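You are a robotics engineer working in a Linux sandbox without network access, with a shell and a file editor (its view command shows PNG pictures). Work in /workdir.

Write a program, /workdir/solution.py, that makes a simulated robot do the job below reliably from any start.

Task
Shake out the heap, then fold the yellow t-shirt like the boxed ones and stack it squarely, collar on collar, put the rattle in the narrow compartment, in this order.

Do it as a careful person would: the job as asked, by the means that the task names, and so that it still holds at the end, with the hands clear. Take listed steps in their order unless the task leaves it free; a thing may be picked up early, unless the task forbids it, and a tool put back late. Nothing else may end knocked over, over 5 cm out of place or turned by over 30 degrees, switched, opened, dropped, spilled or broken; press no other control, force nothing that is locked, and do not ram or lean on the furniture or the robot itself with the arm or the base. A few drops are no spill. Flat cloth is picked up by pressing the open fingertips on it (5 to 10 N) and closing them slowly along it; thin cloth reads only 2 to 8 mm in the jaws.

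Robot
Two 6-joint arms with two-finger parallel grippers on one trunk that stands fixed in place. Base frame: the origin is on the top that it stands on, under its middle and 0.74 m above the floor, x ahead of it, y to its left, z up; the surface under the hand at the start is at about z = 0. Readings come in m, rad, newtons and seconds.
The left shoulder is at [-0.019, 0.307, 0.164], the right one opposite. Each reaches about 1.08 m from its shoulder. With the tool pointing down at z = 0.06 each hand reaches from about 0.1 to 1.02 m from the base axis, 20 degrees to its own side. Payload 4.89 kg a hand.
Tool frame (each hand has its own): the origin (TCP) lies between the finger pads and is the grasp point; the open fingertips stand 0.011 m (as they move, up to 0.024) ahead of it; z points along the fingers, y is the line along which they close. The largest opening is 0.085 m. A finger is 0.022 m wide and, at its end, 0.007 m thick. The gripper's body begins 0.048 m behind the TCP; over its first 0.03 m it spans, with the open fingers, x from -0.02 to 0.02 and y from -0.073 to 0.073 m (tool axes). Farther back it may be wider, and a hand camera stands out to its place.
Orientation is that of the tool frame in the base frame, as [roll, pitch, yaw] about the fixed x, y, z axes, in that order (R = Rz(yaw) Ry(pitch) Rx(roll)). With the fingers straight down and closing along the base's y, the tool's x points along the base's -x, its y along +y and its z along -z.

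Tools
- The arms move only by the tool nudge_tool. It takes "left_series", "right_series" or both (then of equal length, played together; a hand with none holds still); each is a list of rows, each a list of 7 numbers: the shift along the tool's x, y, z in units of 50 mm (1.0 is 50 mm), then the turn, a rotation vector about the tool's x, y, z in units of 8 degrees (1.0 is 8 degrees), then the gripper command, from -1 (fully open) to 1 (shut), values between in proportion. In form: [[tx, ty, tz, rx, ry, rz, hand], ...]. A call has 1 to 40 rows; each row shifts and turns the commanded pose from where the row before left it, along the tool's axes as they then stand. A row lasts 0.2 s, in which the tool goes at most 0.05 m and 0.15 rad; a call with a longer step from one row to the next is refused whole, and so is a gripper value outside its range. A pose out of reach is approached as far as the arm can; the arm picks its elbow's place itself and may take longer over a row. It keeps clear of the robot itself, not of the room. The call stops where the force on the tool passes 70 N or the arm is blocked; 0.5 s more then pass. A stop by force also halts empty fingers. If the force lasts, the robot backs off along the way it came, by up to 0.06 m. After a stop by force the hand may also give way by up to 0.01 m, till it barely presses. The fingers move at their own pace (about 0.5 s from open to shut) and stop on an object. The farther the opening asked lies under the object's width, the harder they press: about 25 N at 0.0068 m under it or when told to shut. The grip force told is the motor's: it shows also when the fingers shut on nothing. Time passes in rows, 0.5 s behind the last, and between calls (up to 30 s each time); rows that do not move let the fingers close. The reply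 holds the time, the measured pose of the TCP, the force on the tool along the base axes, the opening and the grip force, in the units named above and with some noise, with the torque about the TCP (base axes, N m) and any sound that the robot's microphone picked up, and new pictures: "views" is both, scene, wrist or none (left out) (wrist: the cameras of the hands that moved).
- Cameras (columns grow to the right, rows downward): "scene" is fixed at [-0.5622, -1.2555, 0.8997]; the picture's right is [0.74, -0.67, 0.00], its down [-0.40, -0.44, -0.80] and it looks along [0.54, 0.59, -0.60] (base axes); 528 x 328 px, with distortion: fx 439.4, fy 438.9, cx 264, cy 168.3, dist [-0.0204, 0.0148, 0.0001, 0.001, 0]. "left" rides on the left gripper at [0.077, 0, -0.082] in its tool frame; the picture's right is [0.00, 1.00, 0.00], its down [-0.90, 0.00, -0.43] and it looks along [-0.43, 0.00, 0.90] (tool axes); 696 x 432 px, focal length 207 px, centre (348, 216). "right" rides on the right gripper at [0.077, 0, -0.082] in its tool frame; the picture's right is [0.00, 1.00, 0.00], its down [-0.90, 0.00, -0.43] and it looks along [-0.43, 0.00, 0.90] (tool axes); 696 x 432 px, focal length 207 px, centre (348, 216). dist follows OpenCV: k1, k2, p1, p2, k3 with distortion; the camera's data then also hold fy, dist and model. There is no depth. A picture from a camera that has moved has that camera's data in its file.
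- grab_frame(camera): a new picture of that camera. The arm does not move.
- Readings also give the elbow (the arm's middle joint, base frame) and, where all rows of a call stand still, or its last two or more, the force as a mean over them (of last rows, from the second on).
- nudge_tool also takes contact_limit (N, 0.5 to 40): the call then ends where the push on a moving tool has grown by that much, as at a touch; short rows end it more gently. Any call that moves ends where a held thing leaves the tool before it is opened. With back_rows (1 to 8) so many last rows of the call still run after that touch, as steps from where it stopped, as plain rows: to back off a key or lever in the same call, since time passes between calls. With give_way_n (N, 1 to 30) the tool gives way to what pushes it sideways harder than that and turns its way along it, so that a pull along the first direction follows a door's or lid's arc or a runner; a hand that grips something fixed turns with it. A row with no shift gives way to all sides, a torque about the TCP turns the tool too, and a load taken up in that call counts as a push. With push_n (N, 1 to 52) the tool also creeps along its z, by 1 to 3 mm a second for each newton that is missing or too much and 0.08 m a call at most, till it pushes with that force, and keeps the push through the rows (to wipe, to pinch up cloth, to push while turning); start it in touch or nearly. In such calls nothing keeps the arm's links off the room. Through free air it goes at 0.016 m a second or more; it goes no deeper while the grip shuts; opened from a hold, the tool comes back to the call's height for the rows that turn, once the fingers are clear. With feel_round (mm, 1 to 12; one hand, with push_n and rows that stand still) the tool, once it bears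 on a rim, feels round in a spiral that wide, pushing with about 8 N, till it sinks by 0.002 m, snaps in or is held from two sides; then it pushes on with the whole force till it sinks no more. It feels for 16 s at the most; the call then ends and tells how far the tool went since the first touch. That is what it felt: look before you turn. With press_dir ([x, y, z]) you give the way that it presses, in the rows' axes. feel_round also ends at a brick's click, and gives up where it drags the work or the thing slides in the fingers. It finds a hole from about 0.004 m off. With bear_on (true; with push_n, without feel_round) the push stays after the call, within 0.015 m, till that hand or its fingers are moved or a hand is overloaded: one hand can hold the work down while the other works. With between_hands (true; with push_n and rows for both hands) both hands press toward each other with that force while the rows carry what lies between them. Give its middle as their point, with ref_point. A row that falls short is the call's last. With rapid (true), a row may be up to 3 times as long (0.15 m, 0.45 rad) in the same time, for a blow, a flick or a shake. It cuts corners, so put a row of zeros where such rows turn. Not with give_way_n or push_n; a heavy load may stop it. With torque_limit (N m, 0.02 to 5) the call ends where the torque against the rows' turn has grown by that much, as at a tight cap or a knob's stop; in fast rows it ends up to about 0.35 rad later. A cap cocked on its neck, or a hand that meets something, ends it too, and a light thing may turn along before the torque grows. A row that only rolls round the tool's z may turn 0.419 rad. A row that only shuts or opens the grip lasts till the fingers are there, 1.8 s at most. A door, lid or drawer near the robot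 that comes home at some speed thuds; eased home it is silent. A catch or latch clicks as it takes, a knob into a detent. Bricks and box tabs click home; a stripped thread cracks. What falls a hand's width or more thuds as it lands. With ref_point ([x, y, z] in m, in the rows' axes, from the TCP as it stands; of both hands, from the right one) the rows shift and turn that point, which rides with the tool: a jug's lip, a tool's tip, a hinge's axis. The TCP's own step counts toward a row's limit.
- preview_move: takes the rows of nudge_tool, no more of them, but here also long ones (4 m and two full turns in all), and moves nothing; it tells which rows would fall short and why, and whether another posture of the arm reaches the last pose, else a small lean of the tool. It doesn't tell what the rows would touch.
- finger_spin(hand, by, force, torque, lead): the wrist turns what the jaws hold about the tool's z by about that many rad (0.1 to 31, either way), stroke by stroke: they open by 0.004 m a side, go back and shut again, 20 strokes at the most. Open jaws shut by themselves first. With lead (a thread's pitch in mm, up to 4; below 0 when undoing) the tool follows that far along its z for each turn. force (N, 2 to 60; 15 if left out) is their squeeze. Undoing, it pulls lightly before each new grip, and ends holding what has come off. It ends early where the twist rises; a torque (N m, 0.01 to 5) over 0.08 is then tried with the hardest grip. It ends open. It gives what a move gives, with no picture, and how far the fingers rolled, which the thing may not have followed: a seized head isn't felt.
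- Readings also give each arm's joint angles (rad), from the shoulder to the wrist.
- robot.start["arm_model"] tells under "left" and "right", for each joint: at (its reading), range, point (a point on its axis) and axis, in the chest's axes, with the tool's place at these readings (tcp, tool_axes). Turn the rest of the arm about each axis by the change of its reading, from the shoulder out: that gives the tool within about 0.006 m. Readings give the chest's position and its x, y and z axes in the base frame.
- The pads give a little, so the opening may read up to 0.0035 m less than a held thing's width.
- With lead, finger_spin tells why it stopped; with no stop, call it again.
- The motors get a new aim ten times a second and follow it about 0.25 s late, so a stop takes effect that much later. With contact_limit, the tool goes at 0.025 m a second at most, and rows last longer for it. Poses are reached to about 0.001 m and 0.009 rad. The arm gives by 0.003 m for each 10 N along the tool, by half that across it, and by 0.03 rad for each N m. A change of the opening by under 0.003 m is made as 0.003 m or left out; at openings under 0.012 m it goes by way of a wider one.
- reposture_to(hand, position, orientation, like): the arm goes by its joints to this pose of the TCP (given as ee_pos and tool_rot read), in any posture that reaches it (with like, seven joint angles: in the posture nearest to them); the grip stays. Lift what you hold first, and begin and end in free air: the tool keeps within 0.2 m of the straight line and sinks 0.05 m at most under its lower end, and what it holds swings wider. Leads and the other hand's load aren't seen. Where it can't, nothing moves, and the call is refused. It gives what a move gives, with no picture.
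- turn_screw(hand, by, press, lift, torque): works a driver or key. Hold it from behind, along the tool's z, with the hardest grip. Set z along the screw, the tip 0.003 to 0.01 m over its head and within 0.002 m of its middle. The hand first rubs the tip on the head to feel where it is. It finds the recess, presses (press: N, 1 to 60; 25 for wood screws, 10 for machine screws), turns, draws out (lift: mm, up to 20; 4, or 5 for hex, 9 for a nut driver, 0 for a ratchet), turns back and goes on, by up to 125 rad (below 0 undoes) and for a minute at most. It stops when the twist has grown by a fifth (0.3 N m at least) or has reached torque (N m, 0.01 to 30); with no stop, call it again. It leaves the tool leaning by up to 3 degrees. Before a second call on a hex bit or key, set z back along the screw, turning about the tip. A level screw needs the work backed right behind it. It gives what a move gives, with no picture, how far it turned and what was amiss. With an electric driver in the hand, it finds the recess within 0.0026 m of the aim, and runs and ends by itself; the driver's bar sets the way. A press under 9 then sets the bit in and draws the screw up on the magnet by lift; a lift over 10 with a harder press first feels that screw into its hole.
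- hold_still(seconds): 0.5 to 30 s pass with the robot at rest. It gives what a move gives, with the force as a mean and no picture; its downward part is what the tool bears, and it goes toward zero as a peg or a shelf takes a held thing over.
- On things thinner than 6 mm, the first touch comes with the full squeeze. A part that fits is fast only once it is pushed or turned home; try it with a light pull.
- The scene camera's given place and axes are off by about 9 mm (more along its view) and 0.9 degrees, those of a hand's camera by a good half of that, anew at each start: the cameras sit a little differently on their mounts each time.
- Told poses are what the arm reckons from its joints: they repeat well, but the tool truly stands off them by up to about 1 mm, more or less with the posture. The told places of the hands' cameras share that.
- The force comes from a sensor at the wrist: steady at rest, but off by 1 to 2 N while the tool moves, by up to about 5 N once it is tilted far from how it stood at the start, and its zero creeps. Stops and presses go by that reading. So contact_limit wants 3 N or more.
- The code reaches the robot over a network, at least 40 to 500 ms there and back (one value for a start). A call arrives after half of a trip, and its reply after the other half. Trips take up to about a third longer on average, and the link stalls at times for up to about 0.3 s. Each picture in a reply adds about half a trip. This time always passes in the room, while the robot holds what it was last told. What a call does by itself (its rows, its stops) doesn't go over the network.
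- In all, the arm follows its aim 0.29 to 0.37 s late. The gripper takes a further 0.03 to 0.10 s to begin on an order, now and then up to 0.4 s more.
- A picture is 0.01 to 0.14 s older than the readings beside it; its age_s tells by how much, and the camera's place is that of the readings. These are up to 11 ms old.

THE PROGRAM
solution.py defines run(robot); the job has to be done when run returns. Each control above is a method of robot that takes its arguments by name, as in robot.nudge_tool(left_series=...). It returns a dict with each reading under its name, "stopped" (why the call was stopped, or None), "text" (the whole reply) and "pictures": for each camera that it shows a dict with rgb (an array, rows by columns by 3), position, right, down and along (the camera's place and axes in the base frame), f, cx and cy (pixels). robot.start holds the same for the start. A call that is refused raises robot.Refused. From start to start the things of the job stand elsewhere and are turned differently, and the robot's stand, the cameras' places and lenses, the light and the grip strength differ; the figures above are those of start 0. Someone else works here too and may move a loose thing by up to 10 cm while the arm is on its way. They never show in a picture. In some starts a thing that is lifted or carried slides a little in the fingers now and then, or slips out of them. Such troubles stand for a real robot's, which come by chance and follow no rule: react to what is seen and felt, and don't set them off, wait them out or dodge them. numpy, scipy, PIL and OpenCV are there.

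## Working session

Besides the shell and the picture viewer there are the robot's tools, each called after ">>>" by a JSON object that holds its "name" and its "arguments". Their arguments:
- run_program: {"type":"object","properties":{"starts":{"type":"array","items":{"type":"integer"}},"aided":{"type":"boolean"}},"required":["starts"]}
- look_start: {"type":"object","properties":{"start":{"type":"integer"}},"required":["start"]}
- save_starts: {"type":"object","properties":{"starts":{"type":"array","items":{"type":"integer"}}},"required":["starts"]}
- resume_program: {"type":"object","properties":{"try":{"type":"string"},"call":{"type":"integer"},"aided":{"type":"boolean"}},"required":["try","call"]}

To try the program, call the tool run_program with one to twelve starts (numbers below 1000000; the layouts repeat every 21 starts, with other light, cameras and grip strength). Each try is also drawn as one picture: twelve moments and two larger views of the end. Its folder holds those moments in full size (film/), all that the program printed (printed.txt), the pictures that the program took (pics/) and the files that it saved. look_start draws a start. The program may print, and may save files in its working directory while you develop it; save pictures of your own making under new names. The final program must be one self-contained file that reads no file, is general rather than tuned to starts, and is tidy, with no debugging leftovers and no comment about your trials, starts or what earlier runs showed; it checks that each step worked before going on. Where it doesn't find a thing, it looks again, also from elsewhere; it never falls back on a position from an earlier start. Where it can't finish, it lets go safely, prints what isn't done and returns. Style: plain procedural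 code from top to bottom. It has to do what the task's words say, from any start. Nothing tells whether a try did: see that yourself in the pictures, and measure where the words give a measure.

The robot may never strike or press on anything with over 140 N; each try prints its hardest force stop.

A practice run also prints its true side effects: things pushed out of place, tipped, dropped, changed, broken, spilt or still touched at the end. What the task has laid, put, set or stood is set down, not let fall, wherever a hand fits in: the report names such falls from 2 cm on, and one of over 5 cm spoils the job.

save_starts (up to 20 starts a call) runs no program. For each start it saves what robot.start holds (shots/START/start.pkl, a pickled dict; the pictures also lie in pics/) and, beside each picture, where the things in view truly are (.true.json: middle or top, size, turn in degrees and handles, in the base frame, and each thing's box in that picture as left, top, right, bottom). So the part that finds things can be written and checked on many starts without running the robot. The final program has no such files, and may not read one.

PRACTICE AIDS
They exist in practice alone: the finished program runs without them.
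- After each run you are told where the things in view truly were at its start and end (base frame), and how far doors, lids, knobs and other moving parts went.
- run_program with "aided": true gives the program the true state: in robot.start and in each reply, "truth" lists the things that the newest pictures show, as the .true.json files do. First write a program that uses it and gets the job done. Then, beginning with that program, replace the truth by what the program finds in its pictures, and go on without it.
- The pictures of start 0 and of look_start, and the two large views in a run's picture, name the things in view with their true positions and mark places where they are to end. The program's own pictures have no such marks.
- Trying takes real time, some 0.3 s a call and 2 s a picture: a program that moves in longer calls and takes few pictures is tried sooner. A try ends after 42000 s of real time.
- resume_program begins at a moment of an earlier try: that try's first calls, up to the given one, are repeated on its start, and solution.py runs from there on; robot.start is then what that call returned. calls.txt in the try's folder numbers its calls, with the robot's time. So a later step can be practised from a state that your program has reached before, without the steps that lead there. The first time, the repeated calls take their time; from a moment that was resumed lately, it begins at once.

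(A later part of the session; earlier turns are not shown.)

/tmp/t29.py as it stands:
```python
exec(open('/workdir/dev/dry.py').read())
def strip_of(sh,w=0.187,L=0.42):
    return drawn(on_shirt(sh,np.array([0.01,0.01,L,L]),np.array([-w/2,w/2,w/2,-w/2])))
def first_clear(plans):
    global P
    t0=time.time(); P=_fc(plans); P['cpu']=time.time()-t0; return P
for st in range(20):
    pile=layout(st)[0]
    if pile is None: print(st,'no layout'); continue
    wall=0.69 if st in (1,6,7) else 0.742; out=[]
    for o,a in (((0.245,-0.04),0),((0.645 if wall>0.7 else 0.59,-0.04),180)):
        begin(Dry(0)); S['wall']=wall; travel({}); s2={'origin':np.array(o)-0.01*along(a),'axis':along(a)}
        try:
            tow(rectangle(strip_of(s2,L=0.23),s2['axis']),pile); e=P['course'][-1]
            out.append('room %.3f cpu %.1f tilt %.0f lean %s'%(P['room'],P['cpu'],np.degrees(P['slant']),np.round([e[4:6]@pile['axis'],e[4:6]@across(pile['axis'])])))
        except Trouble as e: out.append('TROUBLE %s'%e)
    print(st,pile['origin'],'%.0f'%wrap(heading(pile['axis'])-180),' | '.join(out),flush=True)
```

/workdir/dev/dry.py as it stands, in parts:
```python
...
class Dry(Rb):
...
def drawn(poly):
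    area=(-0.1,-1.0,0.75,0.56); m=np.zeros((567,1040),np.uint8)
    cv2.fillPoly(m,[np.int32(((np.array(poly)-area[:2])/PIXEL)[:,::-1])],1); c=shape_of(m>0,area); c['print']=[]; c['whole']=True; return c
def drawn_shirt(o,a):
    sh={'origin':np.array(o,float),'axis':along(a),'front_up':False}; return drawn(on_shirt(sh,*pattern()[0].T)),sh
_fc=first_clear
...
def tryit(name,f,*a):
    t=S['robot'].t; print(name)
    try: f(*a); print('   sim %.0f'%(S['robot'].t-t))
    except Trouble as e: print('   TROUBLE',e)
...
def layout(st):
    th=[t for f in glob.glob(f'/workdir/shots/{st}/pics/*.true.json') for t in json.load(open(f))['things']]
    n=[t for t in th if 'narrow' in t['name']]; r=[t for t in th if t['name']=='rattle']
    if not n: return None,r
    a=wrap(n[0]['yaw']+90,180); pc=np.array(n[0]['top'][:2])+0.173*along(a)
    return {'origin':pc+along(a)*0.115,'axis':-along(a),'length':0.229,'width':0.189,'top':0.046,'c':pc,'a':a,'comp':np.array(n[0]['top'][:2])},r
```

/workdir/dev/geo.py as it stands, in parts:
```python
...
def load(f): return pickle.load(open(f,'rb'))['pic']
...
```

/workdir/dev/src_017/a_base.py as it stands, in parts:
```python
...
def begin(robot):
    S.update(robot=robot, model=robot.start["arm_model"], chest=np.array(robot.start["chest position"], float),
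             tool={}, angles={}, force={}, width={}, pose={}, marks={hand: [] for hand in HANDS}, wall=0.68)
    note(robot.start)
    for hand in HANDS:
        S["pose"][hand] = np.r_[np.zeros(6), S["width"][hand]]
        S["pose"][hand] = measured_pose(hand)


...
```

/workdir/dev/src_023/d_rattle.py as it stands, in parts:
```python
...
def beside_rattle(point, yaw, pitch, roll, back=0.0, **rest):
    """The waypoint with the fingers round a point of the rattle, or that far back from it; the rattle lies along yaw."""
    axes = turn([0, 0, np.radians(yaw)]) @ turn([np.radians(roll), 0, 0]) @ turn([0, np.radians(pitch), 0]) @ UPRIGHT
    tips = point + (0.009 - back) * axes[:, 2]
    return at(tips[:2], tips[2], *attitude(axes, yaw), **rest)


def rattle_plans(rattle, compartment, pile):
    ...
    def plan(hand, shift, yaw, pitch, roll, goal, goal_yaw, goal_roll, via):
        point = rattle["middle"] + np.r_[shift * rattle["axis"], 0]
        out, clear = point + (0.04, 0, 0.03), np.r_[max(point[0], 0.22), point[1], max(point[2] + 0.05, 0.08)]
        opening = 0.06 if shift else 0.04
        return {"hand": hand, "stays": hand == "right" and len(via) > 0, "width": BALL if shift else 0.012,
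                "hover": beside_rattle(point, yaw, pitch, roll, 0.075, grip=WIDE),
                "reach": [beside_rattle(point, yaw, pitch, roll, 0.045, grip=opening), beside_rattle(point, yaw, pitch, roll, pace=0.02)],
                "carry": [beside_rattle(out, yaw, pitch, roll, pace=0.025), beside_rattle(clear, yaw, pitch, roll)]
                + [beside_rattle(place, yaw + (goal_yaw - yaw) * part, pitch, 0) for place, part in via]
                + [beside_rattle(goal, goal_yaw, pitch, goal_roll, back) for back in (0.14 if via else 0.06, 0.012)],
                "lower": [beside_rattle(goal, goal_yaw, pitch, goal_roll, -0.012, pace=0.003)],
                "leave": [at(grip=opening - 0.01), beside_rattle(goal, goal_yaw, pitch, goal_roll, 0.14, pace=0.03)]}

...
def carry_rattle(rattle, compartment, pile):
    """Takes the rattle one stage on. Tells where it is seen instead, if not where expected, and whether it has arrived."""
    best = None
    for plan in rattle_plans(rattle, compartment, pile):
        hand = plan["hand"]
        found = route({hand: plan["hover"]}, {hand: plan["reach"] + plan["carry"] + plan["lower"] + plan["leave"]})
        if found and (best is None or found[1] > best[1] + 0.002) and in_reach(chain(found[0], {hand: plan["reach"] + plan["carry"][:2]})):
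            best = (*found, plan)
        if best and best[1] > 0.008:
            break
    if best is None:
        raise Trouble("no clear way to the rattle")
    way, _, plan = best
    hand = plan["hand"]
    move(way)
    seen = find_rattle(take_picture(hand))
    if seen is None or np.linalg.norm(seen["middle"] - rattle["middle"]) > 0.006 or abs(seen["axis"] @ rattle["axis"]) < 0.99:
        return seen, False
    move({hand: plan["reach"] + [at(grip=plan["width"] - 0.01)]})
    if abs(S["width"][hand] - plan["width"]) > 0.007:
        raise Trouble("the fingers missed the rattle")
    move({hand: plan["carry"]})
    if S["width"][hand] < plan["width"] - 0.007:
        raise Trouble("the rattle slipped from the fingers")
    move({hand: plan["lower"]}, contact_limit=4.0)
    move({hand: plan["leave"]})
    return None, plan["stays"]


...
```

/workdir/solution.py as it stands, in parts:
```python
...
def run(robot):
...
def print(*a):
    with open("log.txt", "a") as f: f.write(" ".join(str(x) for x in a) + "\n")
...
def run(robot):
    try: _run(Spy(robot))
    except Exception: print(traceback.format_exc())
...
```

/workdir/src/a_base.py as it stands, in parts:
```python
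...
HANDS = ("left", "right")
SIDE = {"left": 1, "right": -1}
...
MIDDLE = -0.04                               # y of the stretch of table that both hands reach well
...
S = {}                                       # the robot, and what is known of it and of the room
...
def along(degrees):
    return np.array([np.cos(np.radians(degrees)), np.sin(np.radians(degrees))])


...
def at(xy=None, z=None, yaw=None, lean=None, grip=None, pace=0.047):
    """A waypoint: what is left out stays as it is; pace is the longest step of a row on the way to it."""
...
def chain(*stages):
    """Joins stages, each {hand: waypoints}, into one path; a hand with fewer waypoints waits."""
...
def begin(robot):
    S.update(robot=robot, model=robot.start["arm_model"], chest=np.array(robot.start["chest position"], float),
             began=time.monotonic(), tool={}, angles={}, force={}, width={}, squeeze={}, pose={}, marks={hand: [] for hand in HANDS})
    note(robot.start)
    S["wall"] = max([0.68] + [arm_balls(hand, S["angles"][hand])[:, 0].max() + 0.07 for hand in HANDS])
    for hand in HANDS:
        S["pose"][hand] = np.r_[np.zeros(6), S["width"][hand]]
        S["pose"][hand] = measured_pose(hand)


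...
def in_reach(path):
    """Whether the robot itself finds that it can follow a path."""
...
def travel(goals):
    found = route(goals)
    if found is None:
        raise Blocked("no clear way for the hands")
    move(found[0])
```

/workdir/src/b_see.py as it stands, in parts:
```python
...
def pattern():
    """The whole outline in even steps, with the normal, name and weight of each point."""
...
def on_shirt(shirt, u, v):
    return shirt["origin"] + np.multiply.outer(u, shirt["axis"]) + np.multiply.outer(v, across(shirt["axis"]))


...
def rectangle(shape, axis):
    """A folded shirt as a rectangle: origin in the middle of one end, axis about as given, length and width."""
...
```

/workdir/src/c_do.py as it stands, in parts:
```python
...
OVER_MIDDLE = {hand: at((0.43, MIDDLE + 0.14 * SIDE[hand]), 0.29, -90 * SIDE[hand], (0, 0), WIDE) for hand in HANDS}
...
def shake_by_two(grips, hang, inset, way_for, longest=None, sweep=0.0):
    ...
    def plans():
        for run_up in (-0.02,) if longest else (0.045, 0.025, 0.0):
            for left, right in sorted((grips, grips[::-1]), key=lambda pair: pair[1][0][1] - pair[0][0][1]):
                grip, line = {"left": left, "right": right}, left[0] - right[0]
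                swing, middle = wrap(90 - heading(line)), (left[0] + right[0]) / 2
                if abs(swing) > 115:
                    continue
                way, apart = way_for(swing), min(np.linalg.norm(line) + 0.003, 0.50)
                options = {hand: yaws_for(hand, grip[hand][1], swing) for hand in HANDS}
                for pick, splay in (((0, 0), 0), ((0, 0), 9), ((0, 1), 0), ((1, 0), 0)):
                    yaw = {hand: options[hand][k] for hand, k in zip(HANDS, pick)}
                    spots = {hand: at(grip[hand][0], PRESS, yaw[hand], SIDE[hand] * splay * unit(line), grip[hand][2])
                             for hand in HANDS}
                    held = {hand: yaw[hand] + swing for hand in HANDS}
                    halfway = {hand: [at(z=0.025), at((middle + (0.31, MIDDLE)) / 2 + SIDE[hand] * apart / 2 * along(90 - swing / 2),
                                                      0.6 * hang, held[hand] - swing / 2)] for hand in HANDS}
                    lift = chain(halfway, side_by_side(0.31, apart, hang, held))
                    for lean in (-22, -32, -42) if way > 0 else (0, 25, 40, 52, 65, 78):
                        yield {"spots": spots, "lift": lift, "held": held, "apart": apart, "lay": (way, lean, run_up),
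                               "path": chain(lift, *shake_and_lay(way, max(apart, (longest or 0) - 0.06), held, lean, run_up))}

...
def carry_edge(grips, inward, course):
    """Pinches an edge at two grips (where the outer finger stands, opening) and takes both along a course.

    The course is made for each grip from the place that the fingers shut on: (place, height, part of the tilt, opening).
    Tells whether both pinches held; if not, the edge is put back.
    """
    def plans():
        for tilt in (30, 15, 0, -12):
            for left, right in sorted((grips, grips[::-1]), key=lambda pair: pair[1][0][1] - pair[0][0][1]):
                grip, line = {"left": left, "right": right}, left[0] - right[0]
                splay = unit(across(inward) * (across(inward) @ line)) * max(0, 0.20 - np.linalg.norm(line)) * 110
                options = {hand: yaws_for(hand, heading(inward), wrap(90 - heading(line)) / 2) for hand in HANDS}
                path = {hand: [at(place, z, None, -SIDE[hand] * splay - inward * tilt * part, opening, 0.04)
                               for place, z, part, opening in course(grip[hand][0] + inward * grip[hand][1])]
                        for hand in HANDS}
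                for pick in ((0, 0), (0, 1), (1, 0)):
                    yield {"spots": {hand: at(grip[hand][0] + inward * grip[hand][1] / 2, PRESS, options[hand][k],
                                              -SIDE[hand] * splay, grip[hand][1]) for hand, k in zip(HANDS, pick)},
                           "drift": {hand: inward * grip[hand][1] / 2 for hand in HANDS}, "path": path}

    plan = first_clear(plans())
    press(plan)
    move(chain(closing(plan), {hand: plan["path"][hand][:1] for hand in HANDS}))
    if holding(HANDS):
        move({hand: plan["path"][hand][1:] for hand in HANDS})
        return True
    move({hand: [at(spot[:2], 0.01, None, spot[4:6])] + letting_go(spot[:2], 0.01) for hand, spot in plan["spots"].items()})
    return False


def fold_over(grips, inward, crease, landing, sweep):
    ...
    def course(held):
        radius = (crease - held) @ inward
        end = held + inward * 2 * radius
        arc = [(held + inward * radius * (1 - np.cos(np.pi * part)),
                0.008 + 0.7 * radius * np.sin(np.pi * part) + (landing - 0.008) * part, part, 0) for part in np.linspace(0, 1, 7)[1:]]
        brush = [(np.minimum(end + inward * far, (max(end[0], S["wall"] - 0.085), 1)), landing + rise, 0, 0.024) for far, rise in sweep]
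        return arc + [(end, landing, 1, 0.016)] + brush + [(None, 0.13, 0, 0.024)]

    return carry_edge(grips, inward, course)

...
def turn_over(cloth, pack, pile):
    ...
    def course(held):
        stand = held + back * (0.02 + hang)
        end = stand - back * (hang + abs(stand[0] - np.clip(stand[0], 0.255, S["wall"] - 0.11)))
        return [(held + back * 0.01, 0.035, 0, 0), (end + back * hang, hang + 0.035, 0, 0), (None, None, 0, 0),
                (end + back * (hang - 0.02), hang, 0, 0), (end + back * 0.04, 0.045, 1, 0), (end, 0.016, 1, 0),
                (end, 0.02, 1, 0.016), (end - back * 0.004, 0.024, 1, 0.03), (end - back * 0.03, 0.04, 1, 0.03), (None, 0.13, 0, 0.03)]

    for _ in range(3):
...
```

```bash
cd /workdir; (python dev/drychain.py 2>&1 | grep -E "=====|TROUBLE|Error|room 0.00[0-4]" | cut -c1-150 > /tmp/o1.txt &) ; cat /tmp/t21.py; python /tmp/t21.py 2>&1 | sed 's/{.*}//; s/np.float64//' | cut -c1-120; sleep 45; cat /tmp/o1.txt
```

```text
exec(open('/workdir/dev/dry.py').read())
for wall in (0.742,0.69):
  far=min(wall,0.74)-0.085
  for name,o,a in (('collar far',(far,-0.04),180),('collar far turned',(far,-0.02),188),('collar near',(far-0.43,-0.04),0),('collar near turned',(far-0.43,-0.06),8)):
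    for f in (shake_by_hem,shake_by_shoulders):
      for flip in (False,True):
        begin(Dry(0)); S['wall']=wall; S['pile']=layout(0)[0]; travel(OVER_MIDDLE)
        c,sh=drawn_shirt(o,a); sh['width']=0.308
        tryit('%s %s %s flip %s'%(wall,name,f.__name__,flip),f,c,sh,flip)
0.742 collar far shake_by_hem flip False
   room 0.012 cpu 1.0  ((-1.0), 65, 0.045) 
   sim 18
0.742 collar far shake_by_hem flip True
   room 0.012 cpu 0.2  ((1.0), -22, 0.045) 
   sim 16
0.742 collar far shake_by_shoulders flip False
   room 0.027 cpu 0.0  ((1.0), -22, 0.045) 
   sim 16
0.742 collar far shake_by_shoulders flip True
   room 0.033 cpu 0.5  ((-1.0), 52, 0.045) 
   sim 17
0.742 collar far turned shake_by_hem flip False
   room 0.015 cpu 0.8  ((-1.0), 65, 0.045) 
   sim 17
0.742 collar far turned shake_by_hem flip True
   room 0.015 cpu 0.0  ((1.0), -22, 0.045) 
   sim 16
0.742 collar far turned shake_by_shoulders flip False
   room 0.027 cpu 0.0  ((1.0), -22, 0.045) 
   sim 16
0.742 collar far turned shake_by_shoulders flip True
   room 0.033 cpu 0.5  ((-1.0), 52, 0.045) 
   sim 17
0.742 collar near shake_by_hem flip False
   room 0.032 cpu 0.0  ((1.0), -22, 0.045) 
   sim 17
0.742 collar near shake_by_hem flip True
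   room 0.022 cpu 0.8  ((-1.0), 65, 0.045) 
   sim 18
0.742 collar near shake_by_shoulders flip False
   room 0.025 cpu 0.5  ((-1.0), 52, 0.045) 
   sim 17
0.742 collar near shake_by_shoulders flip True
   room 0.025 cpu 0.0  ((1.0), -22, 0.045) 
   sim 15
0.742 collar near turned shake_by_hem flip False
   room 0.022 cpu 0.0  ((1.0), -22, 0.045) 
   sim 17
0.742 collar near turned shake_by_hem flip True
   room 0.022 cpu 0.8  ((-1.0), 65, 0.045) 
   sim 18
0.742 collar near turned shake_by_shoulders flip False
   room 0.022 cpu 0.5  ((-1.0), 52, 0.045) 
   sim 17
0.742 collar near turned shake_by_shoulders flip True
   room 0.022 cpu 0.0  ((1.0), -22, 0.045) 
   sim 15
0.69 collar far shake_by_hem flip False
   room 0.016 cpu 1.2  ((-1.0), 65, 0.045) 
   sim 18
0.69 collar far shake_by_hem flip True
   room 0.009 cpu 0.5  ((1.0), -22, 0.045) 
   sim 17
0.69 collar far shake_by_shoulders flip False
   room 0.025 cpu 0.3  ((1.0), -32, 0.045) 
   sim 16
0.69 collar far shake_by_shoulders flip True
   room 0.006 cpu 16.1  ((-1.0), 52, 0.045) 
   sim 21
0.69 collar far turned shake_by_hem flip False
   room 0.021 cpu 2.1  ((-1.0), 65, 0.045) 
   sim 18
0.69 collar far turned shake_by_hem flip True
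   room 0.009 cpu 1.0  ((1.0), -22, 0.045) 
   sim 17
0.69 collar far turned shake_by_shoulders flip False
   room 0.025 cpu 0.3  ((1.0), -32, 0.045) 
   sim 16
0.69 collar far turned shake_by_shoulders flip True
   room 0.006 cpu 16.6  ((-1.0), 52, 0.045) 
   sim 17
0.69 collar near shake_by_hem flip False
   room 0.009 cpu 0.2  ((1.0), -22, 0.045) 
   sim 20
0.69 collar near shake_by_hem flip True
   room 0.021 cpu 0.8  ((-1.0), 65, 0.045) 
   sim 17
0.69 collar near shake_by_shoulders flip False
   room 0.013 cpu 0.5  ((-1.0), 52, 0.045) 
   sim 17
0.69 collar near shake_by_shoulders flip True
   room 0.015 cpu 0.3  ((1.0), -32, 0.045) 
   sim 16
0.69 collar near turned shake_by_hem flip False
   room 0.009 cpu 0.2  ((1.0), -22, 0.045) 
   sim 18
0.69 collar near turned shake_by_hem flip True
   room 0.020 cpu 0.8  ((-1.0), 65, 0.045) 
   sim 18
0.69 collar near turned shake_by_shoulders flip False
   room 0.010 cpu 0.7  ((-1.0), 52, 0.045) 
   sim 17
0.69 collar near turned shake_by_shoulders flip True
   room 0.012 cpu 0.3  ((1.0), -32, 0.045) 
   sim 16
===== 0.742 collar far
===== 0.742 collar far turned
===== 0.742 collar far short
===== 0.742 collar near
===== 0.742 collar near turned
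===== 0.742 collar near long
===== 0.69 collar far
===== 0.69 collar far turned
===== 0.69 collar far short
===== 0.69 collar near
===== 0.69 collar near turned
===== 0.69 collar near long
```

```bash
cd /workdir; sed -i "s|e=P\['course'\]\[-1\]|e=P['course'][-1]; travel({'right':at(on_shirt(pile, pile['length'] / 2, 0.0) + (0.10, 0), 0.22, 0, (-20, 0), WIDE)}); travel(OVER_MIDDLE)|" /tmp/t29.py; python /tmp/t29.py | grep -c TROUBLE; cat src/[a-y]_*.py > solution.py; python -m pyflakes solution.py 2>&1 | head; awk 'length>132{print FILENAME": "FNR": "length}' src/*.py; grep -n "^# -----" -B3 solution.py | grep -v "^--" | cut -c1-90; python - <<'E'
import ast,re
s=open('/workdir/solution.py').read(); t=ast.parse(s)
names=[n.name for n in t.body if isinstance(n,(ast.FunctionDef,ast.ClassDef))]+[x.id for n in t.body if isinstance(n,ast.Assign) for tt in n.targets for x in ast.walk(tt) if isinstance(x,ast.Name)]
print([n for n in names if len(re.findall(r'\b'+n+r'\b',s))<2], len(s.split('\n')))
E
```

```text
0
python3.13: No module named pyflakes
src/a_base.py: 219: 133
src/c_do.py: 220: 133
src/c_do.py: 368: 134
src/c_do.py: 369: 136
src/c_do.py: 433: 135
src/d_rattle.py: 53: 138
src/d_rattle.py: 85: 139
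34-    """There is no clear way to do a step; nothing has moved."""
35-
36-
37:# ---------------------------------------------------------------- geometry
119-    return rows
120-
121-
122:# ---------------------------------------------------------------- the arms and the ro
196-    return least
197-
198-
199:# ---------------------------------------------------------------- moving
317-    move(found[0])
318-
319-
320:# ---------------------------------------------------------------- pictures
485-    return cloth
486-
487-
488:# ---------------------------------------------------------------- reading the shirt
697-            and abs(in_shirt(pile, pack["origin"])[1]) < 0.022 and pack["axis"] @ pile
698-
699-
700:# ---------------------------------------------------------------- the rattle and its 
757-            if misfit < best[0]:
758-                best = (misfit, {"middle": (ends[0] + ends[1]) / 2, "axis": unit((ends
759-    return best[1]
760:# ---------------------------------------------------------------- looking for things
801-    raise Trouble("the boxed shirts are not in sight")
802-
803-
804:# ---------------------------------------------------------------- pinching cloth
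865-    return {hand: [at(z=height, pace=0.14) for height in (z + 0.11, z + 0.11, z, z) * 
866-
867-
868:# ---------------------------------------------------------------- shaking out
1083-    raise Trouble("the shirt would not lie flat")
1084-
1085-
1086:# ---------------------------------------------------------------- folding
1211-    return pack
1212-
1213-
1214:# ---------------------------------------------------------------- stacking
1330-    raise Trouble("the shirt would not come out neat")
1331-
1332-
1333:# ---------------------------------------------------------------- putting the rattle
1458-    raise Trouble("the rattle would not go into its compartment")
1459-
1460-
1461:# ---------------------------------------------------------------- the job
[] 1487
```

```bash
cd /workdir; python - <<'E'
def sub(f,a,b):
    s=open(f).read(); assert s.count(a)==1,(f,a,s.count(a)); open(f,'w').write(s.replace(a,b))
c='src/c_do.py'
s=open(c).read(); open(c,'w').write('\n\n'+s)
sub('src/a_base.py','''    S.update(robot=robot, model=robot.start["arm_model"], chest=np.array(robot.start["chest position"], float),
             began=time.monotonic(), tool={}, angles={}, force={}, width={}, squeeze={}, pose={}, marks={hand: [] for hand in HANDS})
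''','''    S.update(robot=robot, model=robot.start["arm_model"], chest=np.array(robot.start["chest position"], float),
             began=time.monotonic(), marks={hand: [] for hand in HANDS}, tool={}, angles={}, force={}, width={}, squeeze={}, pose={})
'''.replace("marks={hand: [] for hand in HANDS}, tool={}","marks={hand: [] for hand in HANDS},\n             tool={}"))
sub(c,'''                    halfway = {hand: [at(z=0.025), at((middle + (0.31, MIDDLE)) / 2 + SIDE[hand] * apart / 2 * along(90 - swing / 2),
                                                      0.6 * hang, held[hand] - swing / 2)] for hand in HANDS}
''','''                    halfway = {hand: [at(z=0.025),
                                      at((middle + (0.31, MIDDLE)) / 2 + SIDE[hand] * apart / 2 * along(90 - swing / 2),
                                         0.6 * hang, held[hand] - swing / 2)] for hand in HANDS}
''')
sub(c,'''                0.008 + 0.7 * radius * np.sin(np.pi * part) + (landing - 0.008) * part, part, 0) for part in np.linspace(0, 1, 7)[1:]]
        brush = [(np.minimum(end + inward * far, (max(end[0], S["wall"] - 0.085), 1)), landing + rise, 0, 0.024) for far, rise in sweep]
''','''                0.008 + 0.7 * radius * np.sin(np.pi * part) + (landing - 0.008) * part, part, 0)
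               for part in np.linspace(0, 1, 7)[1:]]
        brush = [(np.minimum(end + inward * far, (max(end[0], S["wall"] - 0.085), 1)), landing + rise, 0, 0.024)
                 for far, rise in sweep]
''')
sub(c,'''(end, 0.02, 1, 0.016), (end - back * 0.004, 0.024, 1, 0.03), (end - back * 0.03, 0.04, 1, 0.03), (None, 0.13, 0, 0.03)]''',
'''(end, 0.02, 1, 0.016), (end - back * 0.004, 0.024, 1, 0.03), (end - back * 0.03, 0.04, 1, 0.03),
                (None, 0.13, 0, 0.03)]''')
d='src/d_rattle.py'
sub(d,'''                "reach": [beside_rattle(point, yaw, pitch, roll, 0.045, grip=opening), beside_rattle(point, yaw, pitch, roll, pace=0.02)],
''','''                "reach": [beside_rattle(point, yaw, pitch, roll, 0.045, grip=opening),
                          beside_rattle(point, yaw, pitch, roll, pace=0.02)],
''')
sub(d,'''        if found and (best is None or found[1] > best[1] + 0.002) and in_reach(chain(found[0], {hand: plan["reach"] + plan["carry"][:2]})):
''','''        better = found and (best is None or found[1] > best[1] + 0.002)
        if better and in_reach(chain(found[0], {hand: plan["reach"] + plan["carry"][:2]})):
''')
E
cat src/[a-y]_*.py > solution.py
cat > /tmp/undef.py <<'E'
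import symtable,builtins,sys
s=open('/workdir/solution.py').read(); top=symtable.symtable(s,'s','exec')
g={x.get_name() for x in top.get_symbols() if x.is_assigned() or x.is_imported() or x.is_namespace()}|set(dir(builtins))
def walk(t):
    for x in t.get_symbols():
        if x.is_global() and x.is_referenced() and x.get_name() not in g: print('undefined',x.get_name(),t.get_name())
        if t.get_type()=='function' and x.is_local() and x.is_assigned() and not x.is_referenced() and x.get_name()!='_' and not any(x.get_name() in [y.get_name() for y in c.get_symbols()] for c in t.get_children()): print('unused',x.get_name(),t.get_name())
    for c in t.get_children(): walk(c)
walk(top)
E
python /tmp/undef.py
cat > /tmp/t30.py <<'E'
# replay of the saved pictures of one whole try through run(), with a kinematic stand-in for the robot
exec(open('/workdir/dev/dry.py').read())
r=sys.argv[1]
fs=sorted(glob.glob(f'/workdir/runs/{r}/pics/*_left.png')+glob.glob(f'/workdir/runs/{r}/pics/*_right.png'))[2:]
Q={h:[f for f in fs if h in f.split('/')[-1]] for h in HANDS}
_tp=take_picture
def take_picture(hand):
    f=Q[hand].pop(0); pic={k:np.array(v) if isinstance(v,list) else v for k,v in json.load(open(f[:-3]+'json')).items()}; pic['rgb']=np.array(Image.open(f).convert('RGB'))
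    keep=S['tool'][hand]
    A=np.array([[0,1,0],[-0.9026,0,-0.4305],[-0.4305,0,0.9026]]); R=np.array([pic['right'],pic['down'],pic['along']]).T@A
    S['tool'][hand]=(pic['position']-R@[0.077,0,-0.082],R); S['robot'].pic=pic; out=_tp(hand); S['tool'][hand]=keep; print('   pic',f.split('/')[-1]); return out
first_clear=_fc
class D2(Dry):
    def preview_move(s,**k): return {'text':'ok'}
    def nudge_tool(s,**k):
        r=Dry.nudge_tool(s,**k)
        if len(Q['right'])<3 and 0.003<r['right_width']<0.005: r['right_width']=0.012
        return r
for n in ('shake_by_one_end','shake_by_far_ends','shake_by_shoulders','shake_by_hem','fold_side','fold_hem','turn_over','tow','see_stack','put_rattle_away'):
    def w(f,n=n):
        def g(*a): print(n); o=f(*a); print('   ->',o[1] if n=='see_stack' else ''); return o
        return g
    globals()[n]=w(globals()[n])
run(D2(int(r.split('start')[1])))
E
python /tmp/t30.py 023_start321 2>&1 | grep -v pic | tail -40
```

```text
unused tcp arm_balls
unused tool arm_balls
unused row move
unused every in_reach
unused length resample
unused normals rectangle
unused middle rectangle
unused z find_pile
unused sample find_compartment
unused drift closing
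unused grip plans
unused middle plans
unused options plans
unused splay plans
unused yaw plans
unused tilt plans
unused grip plans
unused splay plans
unused options plans
unused rim end_grips
  File "/workdir/src/c_do.py", line 564, in put_shirt_away
    pack = fold_like(S["pile"], *shake_out(cloth))
  File "/workdir/src/c_do.py", line 454, in fold_like
    cloth, pack = fold_hem(cloth, rectangle(cloth, shirt["axis"]), pile)
                  ~~~~~~~~^^^^^^^^^^^^^^^^^^^^^^^^^^^^^^^^^^^^^^^^^^^^^^
  File "/tmp/t30.py", line 21, in g
    def g(*a): print(n); o=f(*a); print('   ->',o[1] if n=='see_stack' else ''); return o
                           ~^^^^
  File "/workdir/src/c_do.py", line 421, in fold_hem
    if fold_over(end_grips(cloth, strip, 0.004), -strip["axis"], on_shirt(strip, crease, 0.0), 0.028,
       ~~~~~~~~~^^^^^^^^^^^^^^^^^^^^^^^^^^^^^^^^^^^^^^^^^^^^^^^^^^^^^^^^^^^^^^^^^^^^^^^^^^^^^^^^^^^^^
                 ((0.006, 0), (0.023, 0), (0.04, 0))):
                 ^^^^^^^^^^^^^^^^^^^^^^^^^^^^^^^^^^^^
  File "/workdir/src/c_do.py", line 377, in fold_over
    return carry_edge(grips, inward, course)
  File "/workdir/src/c_do.py", line 355, in carry_edge
    plan = first_clear(plans())
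  File "/workdir/src/c_do.py", line 71, in first_clear
    raise Blocked("no clear way to take hold of the cloth")
Blocked: no clear way to take hold of the cloth

During handling of the above exception, another exception occurred:

Traceback (most recent call last):
  File "/tmp/t30.py", line 24, in <module>
    run(D2(int(r.split('start')[1])))
    ~~~^^^^^^^^^^^^^^^^^^^^^^^^^^^^^^
  File "/workdir/src/e_run.py", line 20, in run
    step()
    ~~~~^^
  File "/workdir/src/e_run.py", line 17, in <lambda>
    for name, step in (("shaking out, folding and stacking the yellow t-shirt", lambda: put_shirt_away(survey())),
                                                                                        ~~~~~~~~~~~~~~^^^^^^^^^^
  File "/workdir/src/c_do.py", line 576, in put_shirt_away
    cloth = see_cloth()
  File "/workdir/src/c_do.py", line 21, in see_cloth
  File "/workdir/src/b_see.py", line 64, in look_from
IndexError: pop from empty list
```

```bash
cd /workdir; python /tmp/t30.py 023_start321 2>&1 | grep -v "^  File\|^    \|\->" | head -60 | tr '\n' ';'; cat > /tmp/t31.py <<'E'
exec(open('/workdir/dev/dry.py').read())
C=pickle.load(open('/tmp/cloths.pkl','rb'))
c,t,w=C['023_start321/p016']
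begin(Dry(0)); S['wall']=w; pile=layout(0)[0]; pile['length']=0.225; pile['width']=0.185; travel(OVER_MIDDLE)
st=rectangle(c,np.array([1.,0])); print(st)
VERB[0]=14
see_pack=lambda *a:None
tryit('hem',fold_hem,c,st,pile)
E
python /tmp/t31.py | cut -c1-220; grep -A3 "> fold_hem" runs/023_start321/log.txt | cut -c1-250
```

```text
   pic 002_left.png;   pic 003_right.png;   pic 006_right.png;   pic 008_right.png;   pic 010_right.png;shake_by_one_end;   pic 019_left.png;   pic 020_right.png;shake_by_far_ends;   pic 030_left.png;   pic 031_right.png;shake_by_one_end;   pic 040_left.png;   pic 041_right.png;shake_by_far_ends;   pic 052_left.png;   pic 053_right.png;shake_by_one_end;   pic 064_left.png;   pic 065_right.png;shake_by_far_ends;   pic 073_left.png;   pic 074_right.png;shake_by_one_end;   pic 082_left.png;   pic 083_right.png;shake_by_far_ends;   pic 092_left.png;   pic 093_right.png;shake_by_shoulders;   pic 102_left.png;   pic 103_right.png;shake_by_hem;   pic 110_left.png;   pic 111_right.png;shake_by_shoulders;   pic 118_left.png;   pic 119_right.png;fold_side;   pic 125_left.png;   pic 126_right.png;fold_side;   pic 132_left.png;   pic 133_right.png;fold_hem;Starting over: no clear way to take hold of the cloth;Traceback (most recent call last):;Blocked: no clear way to take hold of the cloth;;During handling of the above exception, another exception occurred:;;Traceback (most recent call last):;IndexError: pop from empty list;{'origin': array([0.196, 0.022]), 'axis': array([ 0.98, -0.2 ]), 'length': np.float64(0.43828590767305203), 'width': np.float64(0.17594678637658112)}
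hem
      -0.006 room left ball 6 [-0.054  0.506  0.564  0.08 ] at [   0.202    0.084    0.13  -101.512   -1.658   -8.141    0.024]
      -0.006 room left ball 6 [-0.054  0.506  0.564  0.08 ] at [   0.202    0.084    0.13  -101.512   -1.658   -8.141    0.024]
      -0.006 room left ball 6 [-0.054  0.506  0.564  0.08 ] at [   0.202    0.084    0.13  -101.512   -1.658   -8.141    0.024]
      -0.006 room left ball 6 [-0.054  0.506  0.564  0.08 ] at [   0.202    0.084    0.13  -101.512   -1.658   -8.141    0.024]
      -0.006 room left ball 6 [-0.054  0.506  0.564  0.08 ] at [   0.202    0.084    0.13  -101.512   -1.658   -8.141    0.024]
      -0.006 room left ball 6 [-0.054  0.506  0.564  0.08 ] at [   0.202    0.084    0.13  -101.512   -1.658   -8.141    0.024]
      -0.006 room left ball 6 [-0.054  0.506  0.564  0.08 ] at [   0.202    0.084    0.13  -101.512   -1.658   -8.141    0.024]
      -0.006 room left ball 6 [-0.054  0.506  0.564  0.08 ] at [   0.202    0.084    0.13  -101.512   -1.658   -8.141    0.024]
      -0.033 arms (np.int64(17), np.int64(18)) at [array([   0.61 ,    0.001,    0.13 , -101.512,    0.   ,    0.   ]), array([   0.595,   -0.123,    0.13 , -101.512,    0.   ,    0.   ])]
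      -0.033 arms (np.int64(17), np.int64(18)) at [array([   0.61 ,    0.001,    0.13 , -101.512,    0.   ,    0.   ]), array([   0.595,   -0.123,    0.13 , -101.512,    0.   ,    0.   ])]
      -0.006 room left ball 6 [-0.054  0.506  0.564  0.08 ] at [ 0.202  0.084  0.13  78.488 -1.658 -8.141  0.024]
      -0.006 room left ball 6 [-0.054  0.506  0.564  0.08 ] at [ 0.202  0.084  0.13  78.488 -1.658 -8.141  0.024]
      -0.006 room left ball 6 [-0.054  0.506  0.564  0.08 ] at [ 0.202  0.084  0.13  78.488 -1.658 -8.141  0.024]
      -0.033 arms (np.int64(18), np.int64(17)) at [array([ 0.61 ,  0.001,  0.13 , 78.488,  0.   ,  0.   ]), array([ 0.595, -0.123,  0.13 , 78.488,  0.   ,  0.   ])]
   TROUBLE no clear way to take hold of the cloth
STAGE t=293 > fold_hem
NEAT p016 True origin=[0.196 0.022] axis=[ 0.98 -0.2 ] length=0.438 width=0.176 want 0.418 0.179 out 0.008 0.005
  plan room 0.005 cpu 1.8 {'left': array([   0.61 ,    0.001,   -0.003, -101.512,   -1.658,   -8.141,    0.035]), 'right': array([ 0.595, -0.123, -0.003, 78.488,  1.658,  8.141,  0.035])} 
105 move 12 rows t=298.2 dt=5.3 real 33 l [0.611 0.005 0.027] w=0.0356 F=[-3.3, 1.4, 13.5] r [ 0.596 -0.125  0.027] w=0.0356 F=[-2.6, -1.4, 15.7] grep: warning: stray \ before -
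```

```bash
cd /workdir; python - <<'E'
def sub(f,a,b):
    s=open(f).read(); assert s.count(a)==1,(f,a,s.count(a)); open(f,'w').write(s.replace(a,b))
c='src/c_do.py'
sub(c,'''        for tilt in (30, 15, 0, -12):
''','''        for away, tilt in product((0, -14, 14), (30, 15, 0, -12)):
''')
sub(c,'''                        for hand in HANDS}
                for pick in ((0, 0), (0, 1), (1, 0)):
''','''                        for hand in HANDS}
                for points in path.values():
                    for point, extra in zip(points, np.linspace(0, away, len(points))):
                        point[4] += extra
                for pick in ((0, 0), (0, 1), (1, 0)):
''')
sub(c,'''    Tells whether both pinches held; if not, the edge is put back.
''','''    Where the arms lack room, the hands lean more and more along x. Tells whether both pinches held; if not, the edge is put back.
''')
E
cat > /tmp/t32.py <<'E'
exec(open('/workdir/dev/dry.py').read())
import io,contextlib
def strip_of(sh,w=0.177,L=0.43):
    return drawn(on_shirt(sh,np.array([0.0,0.0,L,L]),np.array([-w/2,w/2,w/2,-w/2])))
def half_of(sh,side,crease):
    p=pattern()[0].copy(); p[:,1]=side*np.minimum(side*p[:,1],crease); return drawn(on_shirt(sh,*p.T))
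Q=[]
is_neat=lambda *a: True
def see_cloth(pictures=None,z=0.005):
    if pictures is None: travel(OVER_MIDDLE)
    return Q.pop(0)
def look_from(poses): travel(poses); return [1]
def first_clear(plans):
    t0=time.time(); n=[0]
    def count():
        for p in plans: n[0]+=1; yield {**p,'n':n[0]}
    P=_fc(count()); R.append('%2.0f#%d'%(1000*P['room'],P['n'])+('(%.0fs)'%(time.time()-t0) if time.time()-t0>4 else '')); return P
def t(name,f,*a):
    R.append(name)
    try: f(*a)
    except Trouble as e: R.append('**'+type(e).__name__+':'+str(e)[:18])
    except AssertionError as e: R.append('**assert')
wall=float(sys.argv[1]); rng=np.random.default_rng(int(wall*1000))
for k in range(int(sys.argv[2])):
    far=min(wall,0.74)-0.085; near=k%2
    a=(0 if near else 180)+rng.uniform(-9,9); mid=np.array([far-0.215+rng.uniform(-0.025,0.015),-0.04+rng.uniform(-0.035,0.035)]); o=mid-0.215*along(a)
    R=['%s %s %4.0f'%('near' if near else 'far ',o,a)]
    begin(Dry(0)); S['wall']=wall; pile=S['pile']=layout(0 if wall>0.7 else (1,6,7)[k%3])[0]; pile['length']=0.226; pile['width']=0.186; travel(OVER_MIDDLE)
    c,sh=drawn_shirt(o,a); cr=0.089
    Q[:]=[half_of(sh,1,cr)]; t('s+',fold_side,c,sh,1,cr)
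    c=half_of(sh,1,cr); Q[:]=[strip_of(sh)]; t('s-',fold_side,c,sh,-1,cr)
    c=strip_of(sh); st=rectangle(c,sh['axis']); Q[:]=[strip_of(sh,L=0.21)]; t('hem',fold_hem,c,st,pile)
    c=strip_of(sh,L=0.21); pk=rectangle(c,sh['axis']); Q[:]=[c]; t('turn',turn_over,c,pk,pile)
    fold=(S['pose']['right'][:2]+S['pose']['left'][:2])/2
    e=on_shirt(pk,pk['length']+0.005-0.035,0.); stand=e+pk['axis']*pk['length']; end=stand-pk['axis']*(pk['length']-0.02+abs(stand[0]-np.clip(stand[0],0.255,wall-0.11)))
    s2={'origin':end+pk['axis']*(0.22-0.015),'axis':-pk['axis']}
    travel({}); t('tow',tow,rectangle(strip_of(s2,L=0.22),s2['axis']),pile)
    print(*R,flush=True)
E
python /tmp/t31.py | tail -2 | cut -c1-200; (timeout 500 python /tmp/t32.py 0.742 24 > /tmp/o1.txt 2>&1 &); timeout 500 python /tmp/t32.py 0.69 24; cat /tmp/o1.txt
```

```text
   room 0.015 cpu 3.9 {'left': array([   0.61 ,    0.001,   -0.003, -101.512,   -1.658,   -8.141]), 'right': array([ 0.595, -0.123, -0.003, 78.488,  1.658,  8.141])}  
   sim 12
far  [ 0.616 -0.026]  188 s+ 21#3 s- 15#1 hem 12#13 turn 16#1 tow  9#2
near [ 0.158 -0.059]   -4 s+ 34#1 s- 13#4 hem 24#7 turn 35#1 tow 35#7
far  [ 0.603 -0.037]  178 s+ 10#1 s- 20#1 hem 14#13 turn 17#1 tow  9#2
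near [ 0.162 -0.034]    0 s+ 28#1 s- 35#1 hem 10#25 turn 35#1 tow  9#8
far  [0.613 0.014]  188 s+ 19#1 s- 32#1 hem 13#13 turn 18#1 tow 34#1
near [ 0.177 -0.069]    2 s+ 23#1 s- 34#1 hem 31#7 turn 35#1 tow  9#8
far  [ 0.606 -0.036]  175 s+ 16#1 s- 25#1 hem 13#19 turn 15#31 tow  9#2
near [ 0.163 -0.004]   -4 s+ 35#1 s- 35#1 hem 14#25 turn 35#1 tow 35#7
far  [ 0.592 -0.015]  187 s+ 27#3 s- 16#1 hem 13#13 turn 17#1 tow  9#2
near [ 0.188 -0.047]   -3 s+ 34#1 s- 35#1 hem 19#1 turn 35#1 tow  9#8
far  [ 0.609 -0.061]  178 s+ 35#3 s- 21#1 hem 14#13 turn 18#1 tow 31#1
near [ 0.176 -0.03 ]   -1 s+ 35#1 s- 35#1 hem  9#1 turn 35#1 tow  9#8
far  [ 0.593 -0.049]  178 s+ 30#3 s- 35#2 hem 16#13 turn 18#1 tow  9#2
near [ 0.153 -0.065]    6 s+ 14#1 s- 35#1 hem 12#13 turn 35#1 tow 35#7
far  [ 0.588 -0.06 ]  184 s+ 13#3 s- 35#2 hem 21#13 turn 16#1 tow  9#2
near [ 0.164 -0.08 ]    2 s+ 19#1 s- 17#1 hem 22#7 turn 35#1 tow  9#8
far  [ 0.616 -0.063]  175 s+ 17#1 s- 33#1 hem 13#13 turn 17#1 tow 31#1
near [ 0.167 -0.097]    6 s+ 12#4 s- 35#1 hem 23#13 turn 35#1 tow  9#8
far  [ 0.596 -0.029]  188 s+ 15#3 s- 35#2 hem 12#13 turn 16#1 tow  9#2
near [ 0.162 -0.012]   -6 s+ 35#1 s- 27#1 hem 20#25 turn 35#1 tow 35#7
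far  [ 0.614 -0.011]  185 s+  9#1 s- 33#1 hem 13#13 turn 19#1 tow  9#2
near [ 0.186 -0.074]    1 s+ 27#1 s- 26#1 hem 24#7 turn 35#1 tow  9#8
far  [ 0.587 -0.057]  180 s+ 28#10 s- 17#1 hem  9#7 turn 19#1 tow 31#1
near [ 0.172 -0.042]    6 s+ 20#1 s- 35#1 hem 14#7 turn 35#1 tow  9#8
far  [ 0.664 -0.015]  184 s+ 35#1 s- 35#1 hem 13#13 turn 29#1 tow 35#1
near [ 0.226 -0.045]   -2 s+ 35#1 s- 35#1 hem 34#1 turn 35#1 tow 35#7
far  [ 0.641 -0.061]  180 s+ 35#3 s- 35#1 hem 23#13 turn 34#1 tow 35#1
near [ 0.235 -0.089]    5 s+ 18#1 s- 35#1 hem 23#7 turn 35#1 tow 35#7
far  [ 0.666 -0.047]  172 s+ 35#1 s- 35#1 hem 12#13 turn 21#1 tow 35#1
near [ 0.222 -0.075]    3 s+ 34#1 s- 35#1 hem 35#1 turn 35#1 tow 35#7
far  [ 0.657 -0.041]  183 s+ 21#1 s- 35#1 hem 13#13 turn 35#1 tow 35#1
near [ 0.221 -0.053]   -5 s+ 35#1 s- 35#1 hem 35#1 turn 35#1 tow 35#7
far  [0.639 0.   ]  182 s+ 35#1 s- 35#1 hem 23#13 turn  8#1 tow 35#1
near [ 0.215 -0.051]   -6 s+ 35#1 s- 35#1 hem 35#1 turn 35#1 tow 35#7
far  [ 0.668 -0.035]  180 s+ 35#1 s- 35#1 hem 14#13 turn 31#1 tow 35#1
near [ 0.222 -0.052]   -6 s+ 35#1 s- 35#1 hem 35#1 turn 35#1 tow 35#7
far  [ 0.651 -0.03 ]  176 s+ 35#1 s- 35#1 hem 13#13 turn 13#1 tow 35#1
near [ 0.223 -0.06 ]    5 s+ 27#1 s- 35#1 hem 35#1 turn 35#1 tow 35#7
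far  [ 0.646 -0.046]  187 s+ 24#3 s- 35#1 hem 13#13 turn 35#1 tow 35#1
near [ 0.21  -0.043]    3 s+ 35#1 s- 35#1 hem 31#1 turn 35#1 tow 35#7
far  [0.655 0.002]  183 s+ 35#1 s- 35#1 hem 13#13 turn 13#1 tow 35#1
near [ 0.21  -0.078]    7 s+ 19#1 s- 35#1 hem 35#7 turn 35#1 tow 35#7
far  [ 0.659 -0.083]  173 s+ 31#1 s- 35#1 hem 13#13 turn 32#1 tow 35#1
near [ 0.224 -0.06 ]    8 s+ 18#1 s- 35#1 hem 31#1 turn 35#1 tow 35#7
far  [ 0.637 -0.006]  184 s+ 30#1 s- 35#1 hem 22#13 turn 19#1 tow 35#1
near [ 0.212 -0.08 ]    8 s+ 17#1 s- 35#1 hem 35#7 turn 35#1 tow 35#7
far  [0.639 0.016]  186 s+ 35#1 s- 35#1 hem 20#13 turn 12#1 tow 35#1
near [ 0.223 -0.028]    2 s+ 35#1 s- 35#1 hem 26#1 turn 35#1 tow 35#7
```

```bash
cd /workdir; (python /tmp/t30.py 023_start333 2>&1 | grep -v "^  File\|^    \|pic " | tr '\n' ';' | cut -c1-900 > /tmp/o1.txt &) ; python /tmp/t30.py 023_start321 2>&1 | grep -v "^  File\|^    \|pic " | tr '\n' ';' | cut -c1-900; echo; sleep 5; cat /tmp/o1.txt
```

```text
shake_by_one_end;   -> ;shake_by_far_ends;   -> ;shake_by_one_end;   -> ;shake_by_far_ends;   -> ;shake_by_one_end;   -> ;shake_by_far_ends;   -> ;shake_by_one_end;   -> ;shake_by_far_ends;   -> ;shake_by_shoulders;   -> ;shake_by_hem;   -> ;shake_by_shoulders;   -> ;fold_side;   -> ;fold_side;   -> ;fold_hem;   -> ;turn_over;   -> ;tow;   -> ;see_stack;   -> True;put_rattle_away;Trying again: the fingers missed the rattle;   -> ;All done.;

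shake_by_one_end;   -> ;shake_by_far_ends;   -> ;shake_by_one_end;   -> ;shake_by_shoulders;   -> ;shake_by_hem;   -> ;shake_by_shoulders;   -> ;fold_side;   -> ;fold_side;   -> ;fold_hem;   -> ;turn_over;   -> ;tow;   -> ;see_stack;   -> True;put_rattle_away;Trying again: the fingers missed the rattle;   -> ;All done.;
```

```bash
cd /workdir; cat src/[a-y]_*.py > solution.py; python /tmp/undef.py | grep undefined; python -c "import solution"; rm -rf __pycache__; cp -r src dev/src_024; grep -n "print(" solution.py
```

```text
1076:                print("Trying again:", trouble)
1304:            print("Trying again:", trouble)
1335:            print("Starting over: the shirt does not lie neatly on the pile")
1337:            print("Starting over:", trouble)
1465:            print("Trying again:", trouble)
1497:        print("The hands could not go to rest:", trouble)
1498:    print("Not done: " + "; ".join(undone) if undone else "All done.")
```

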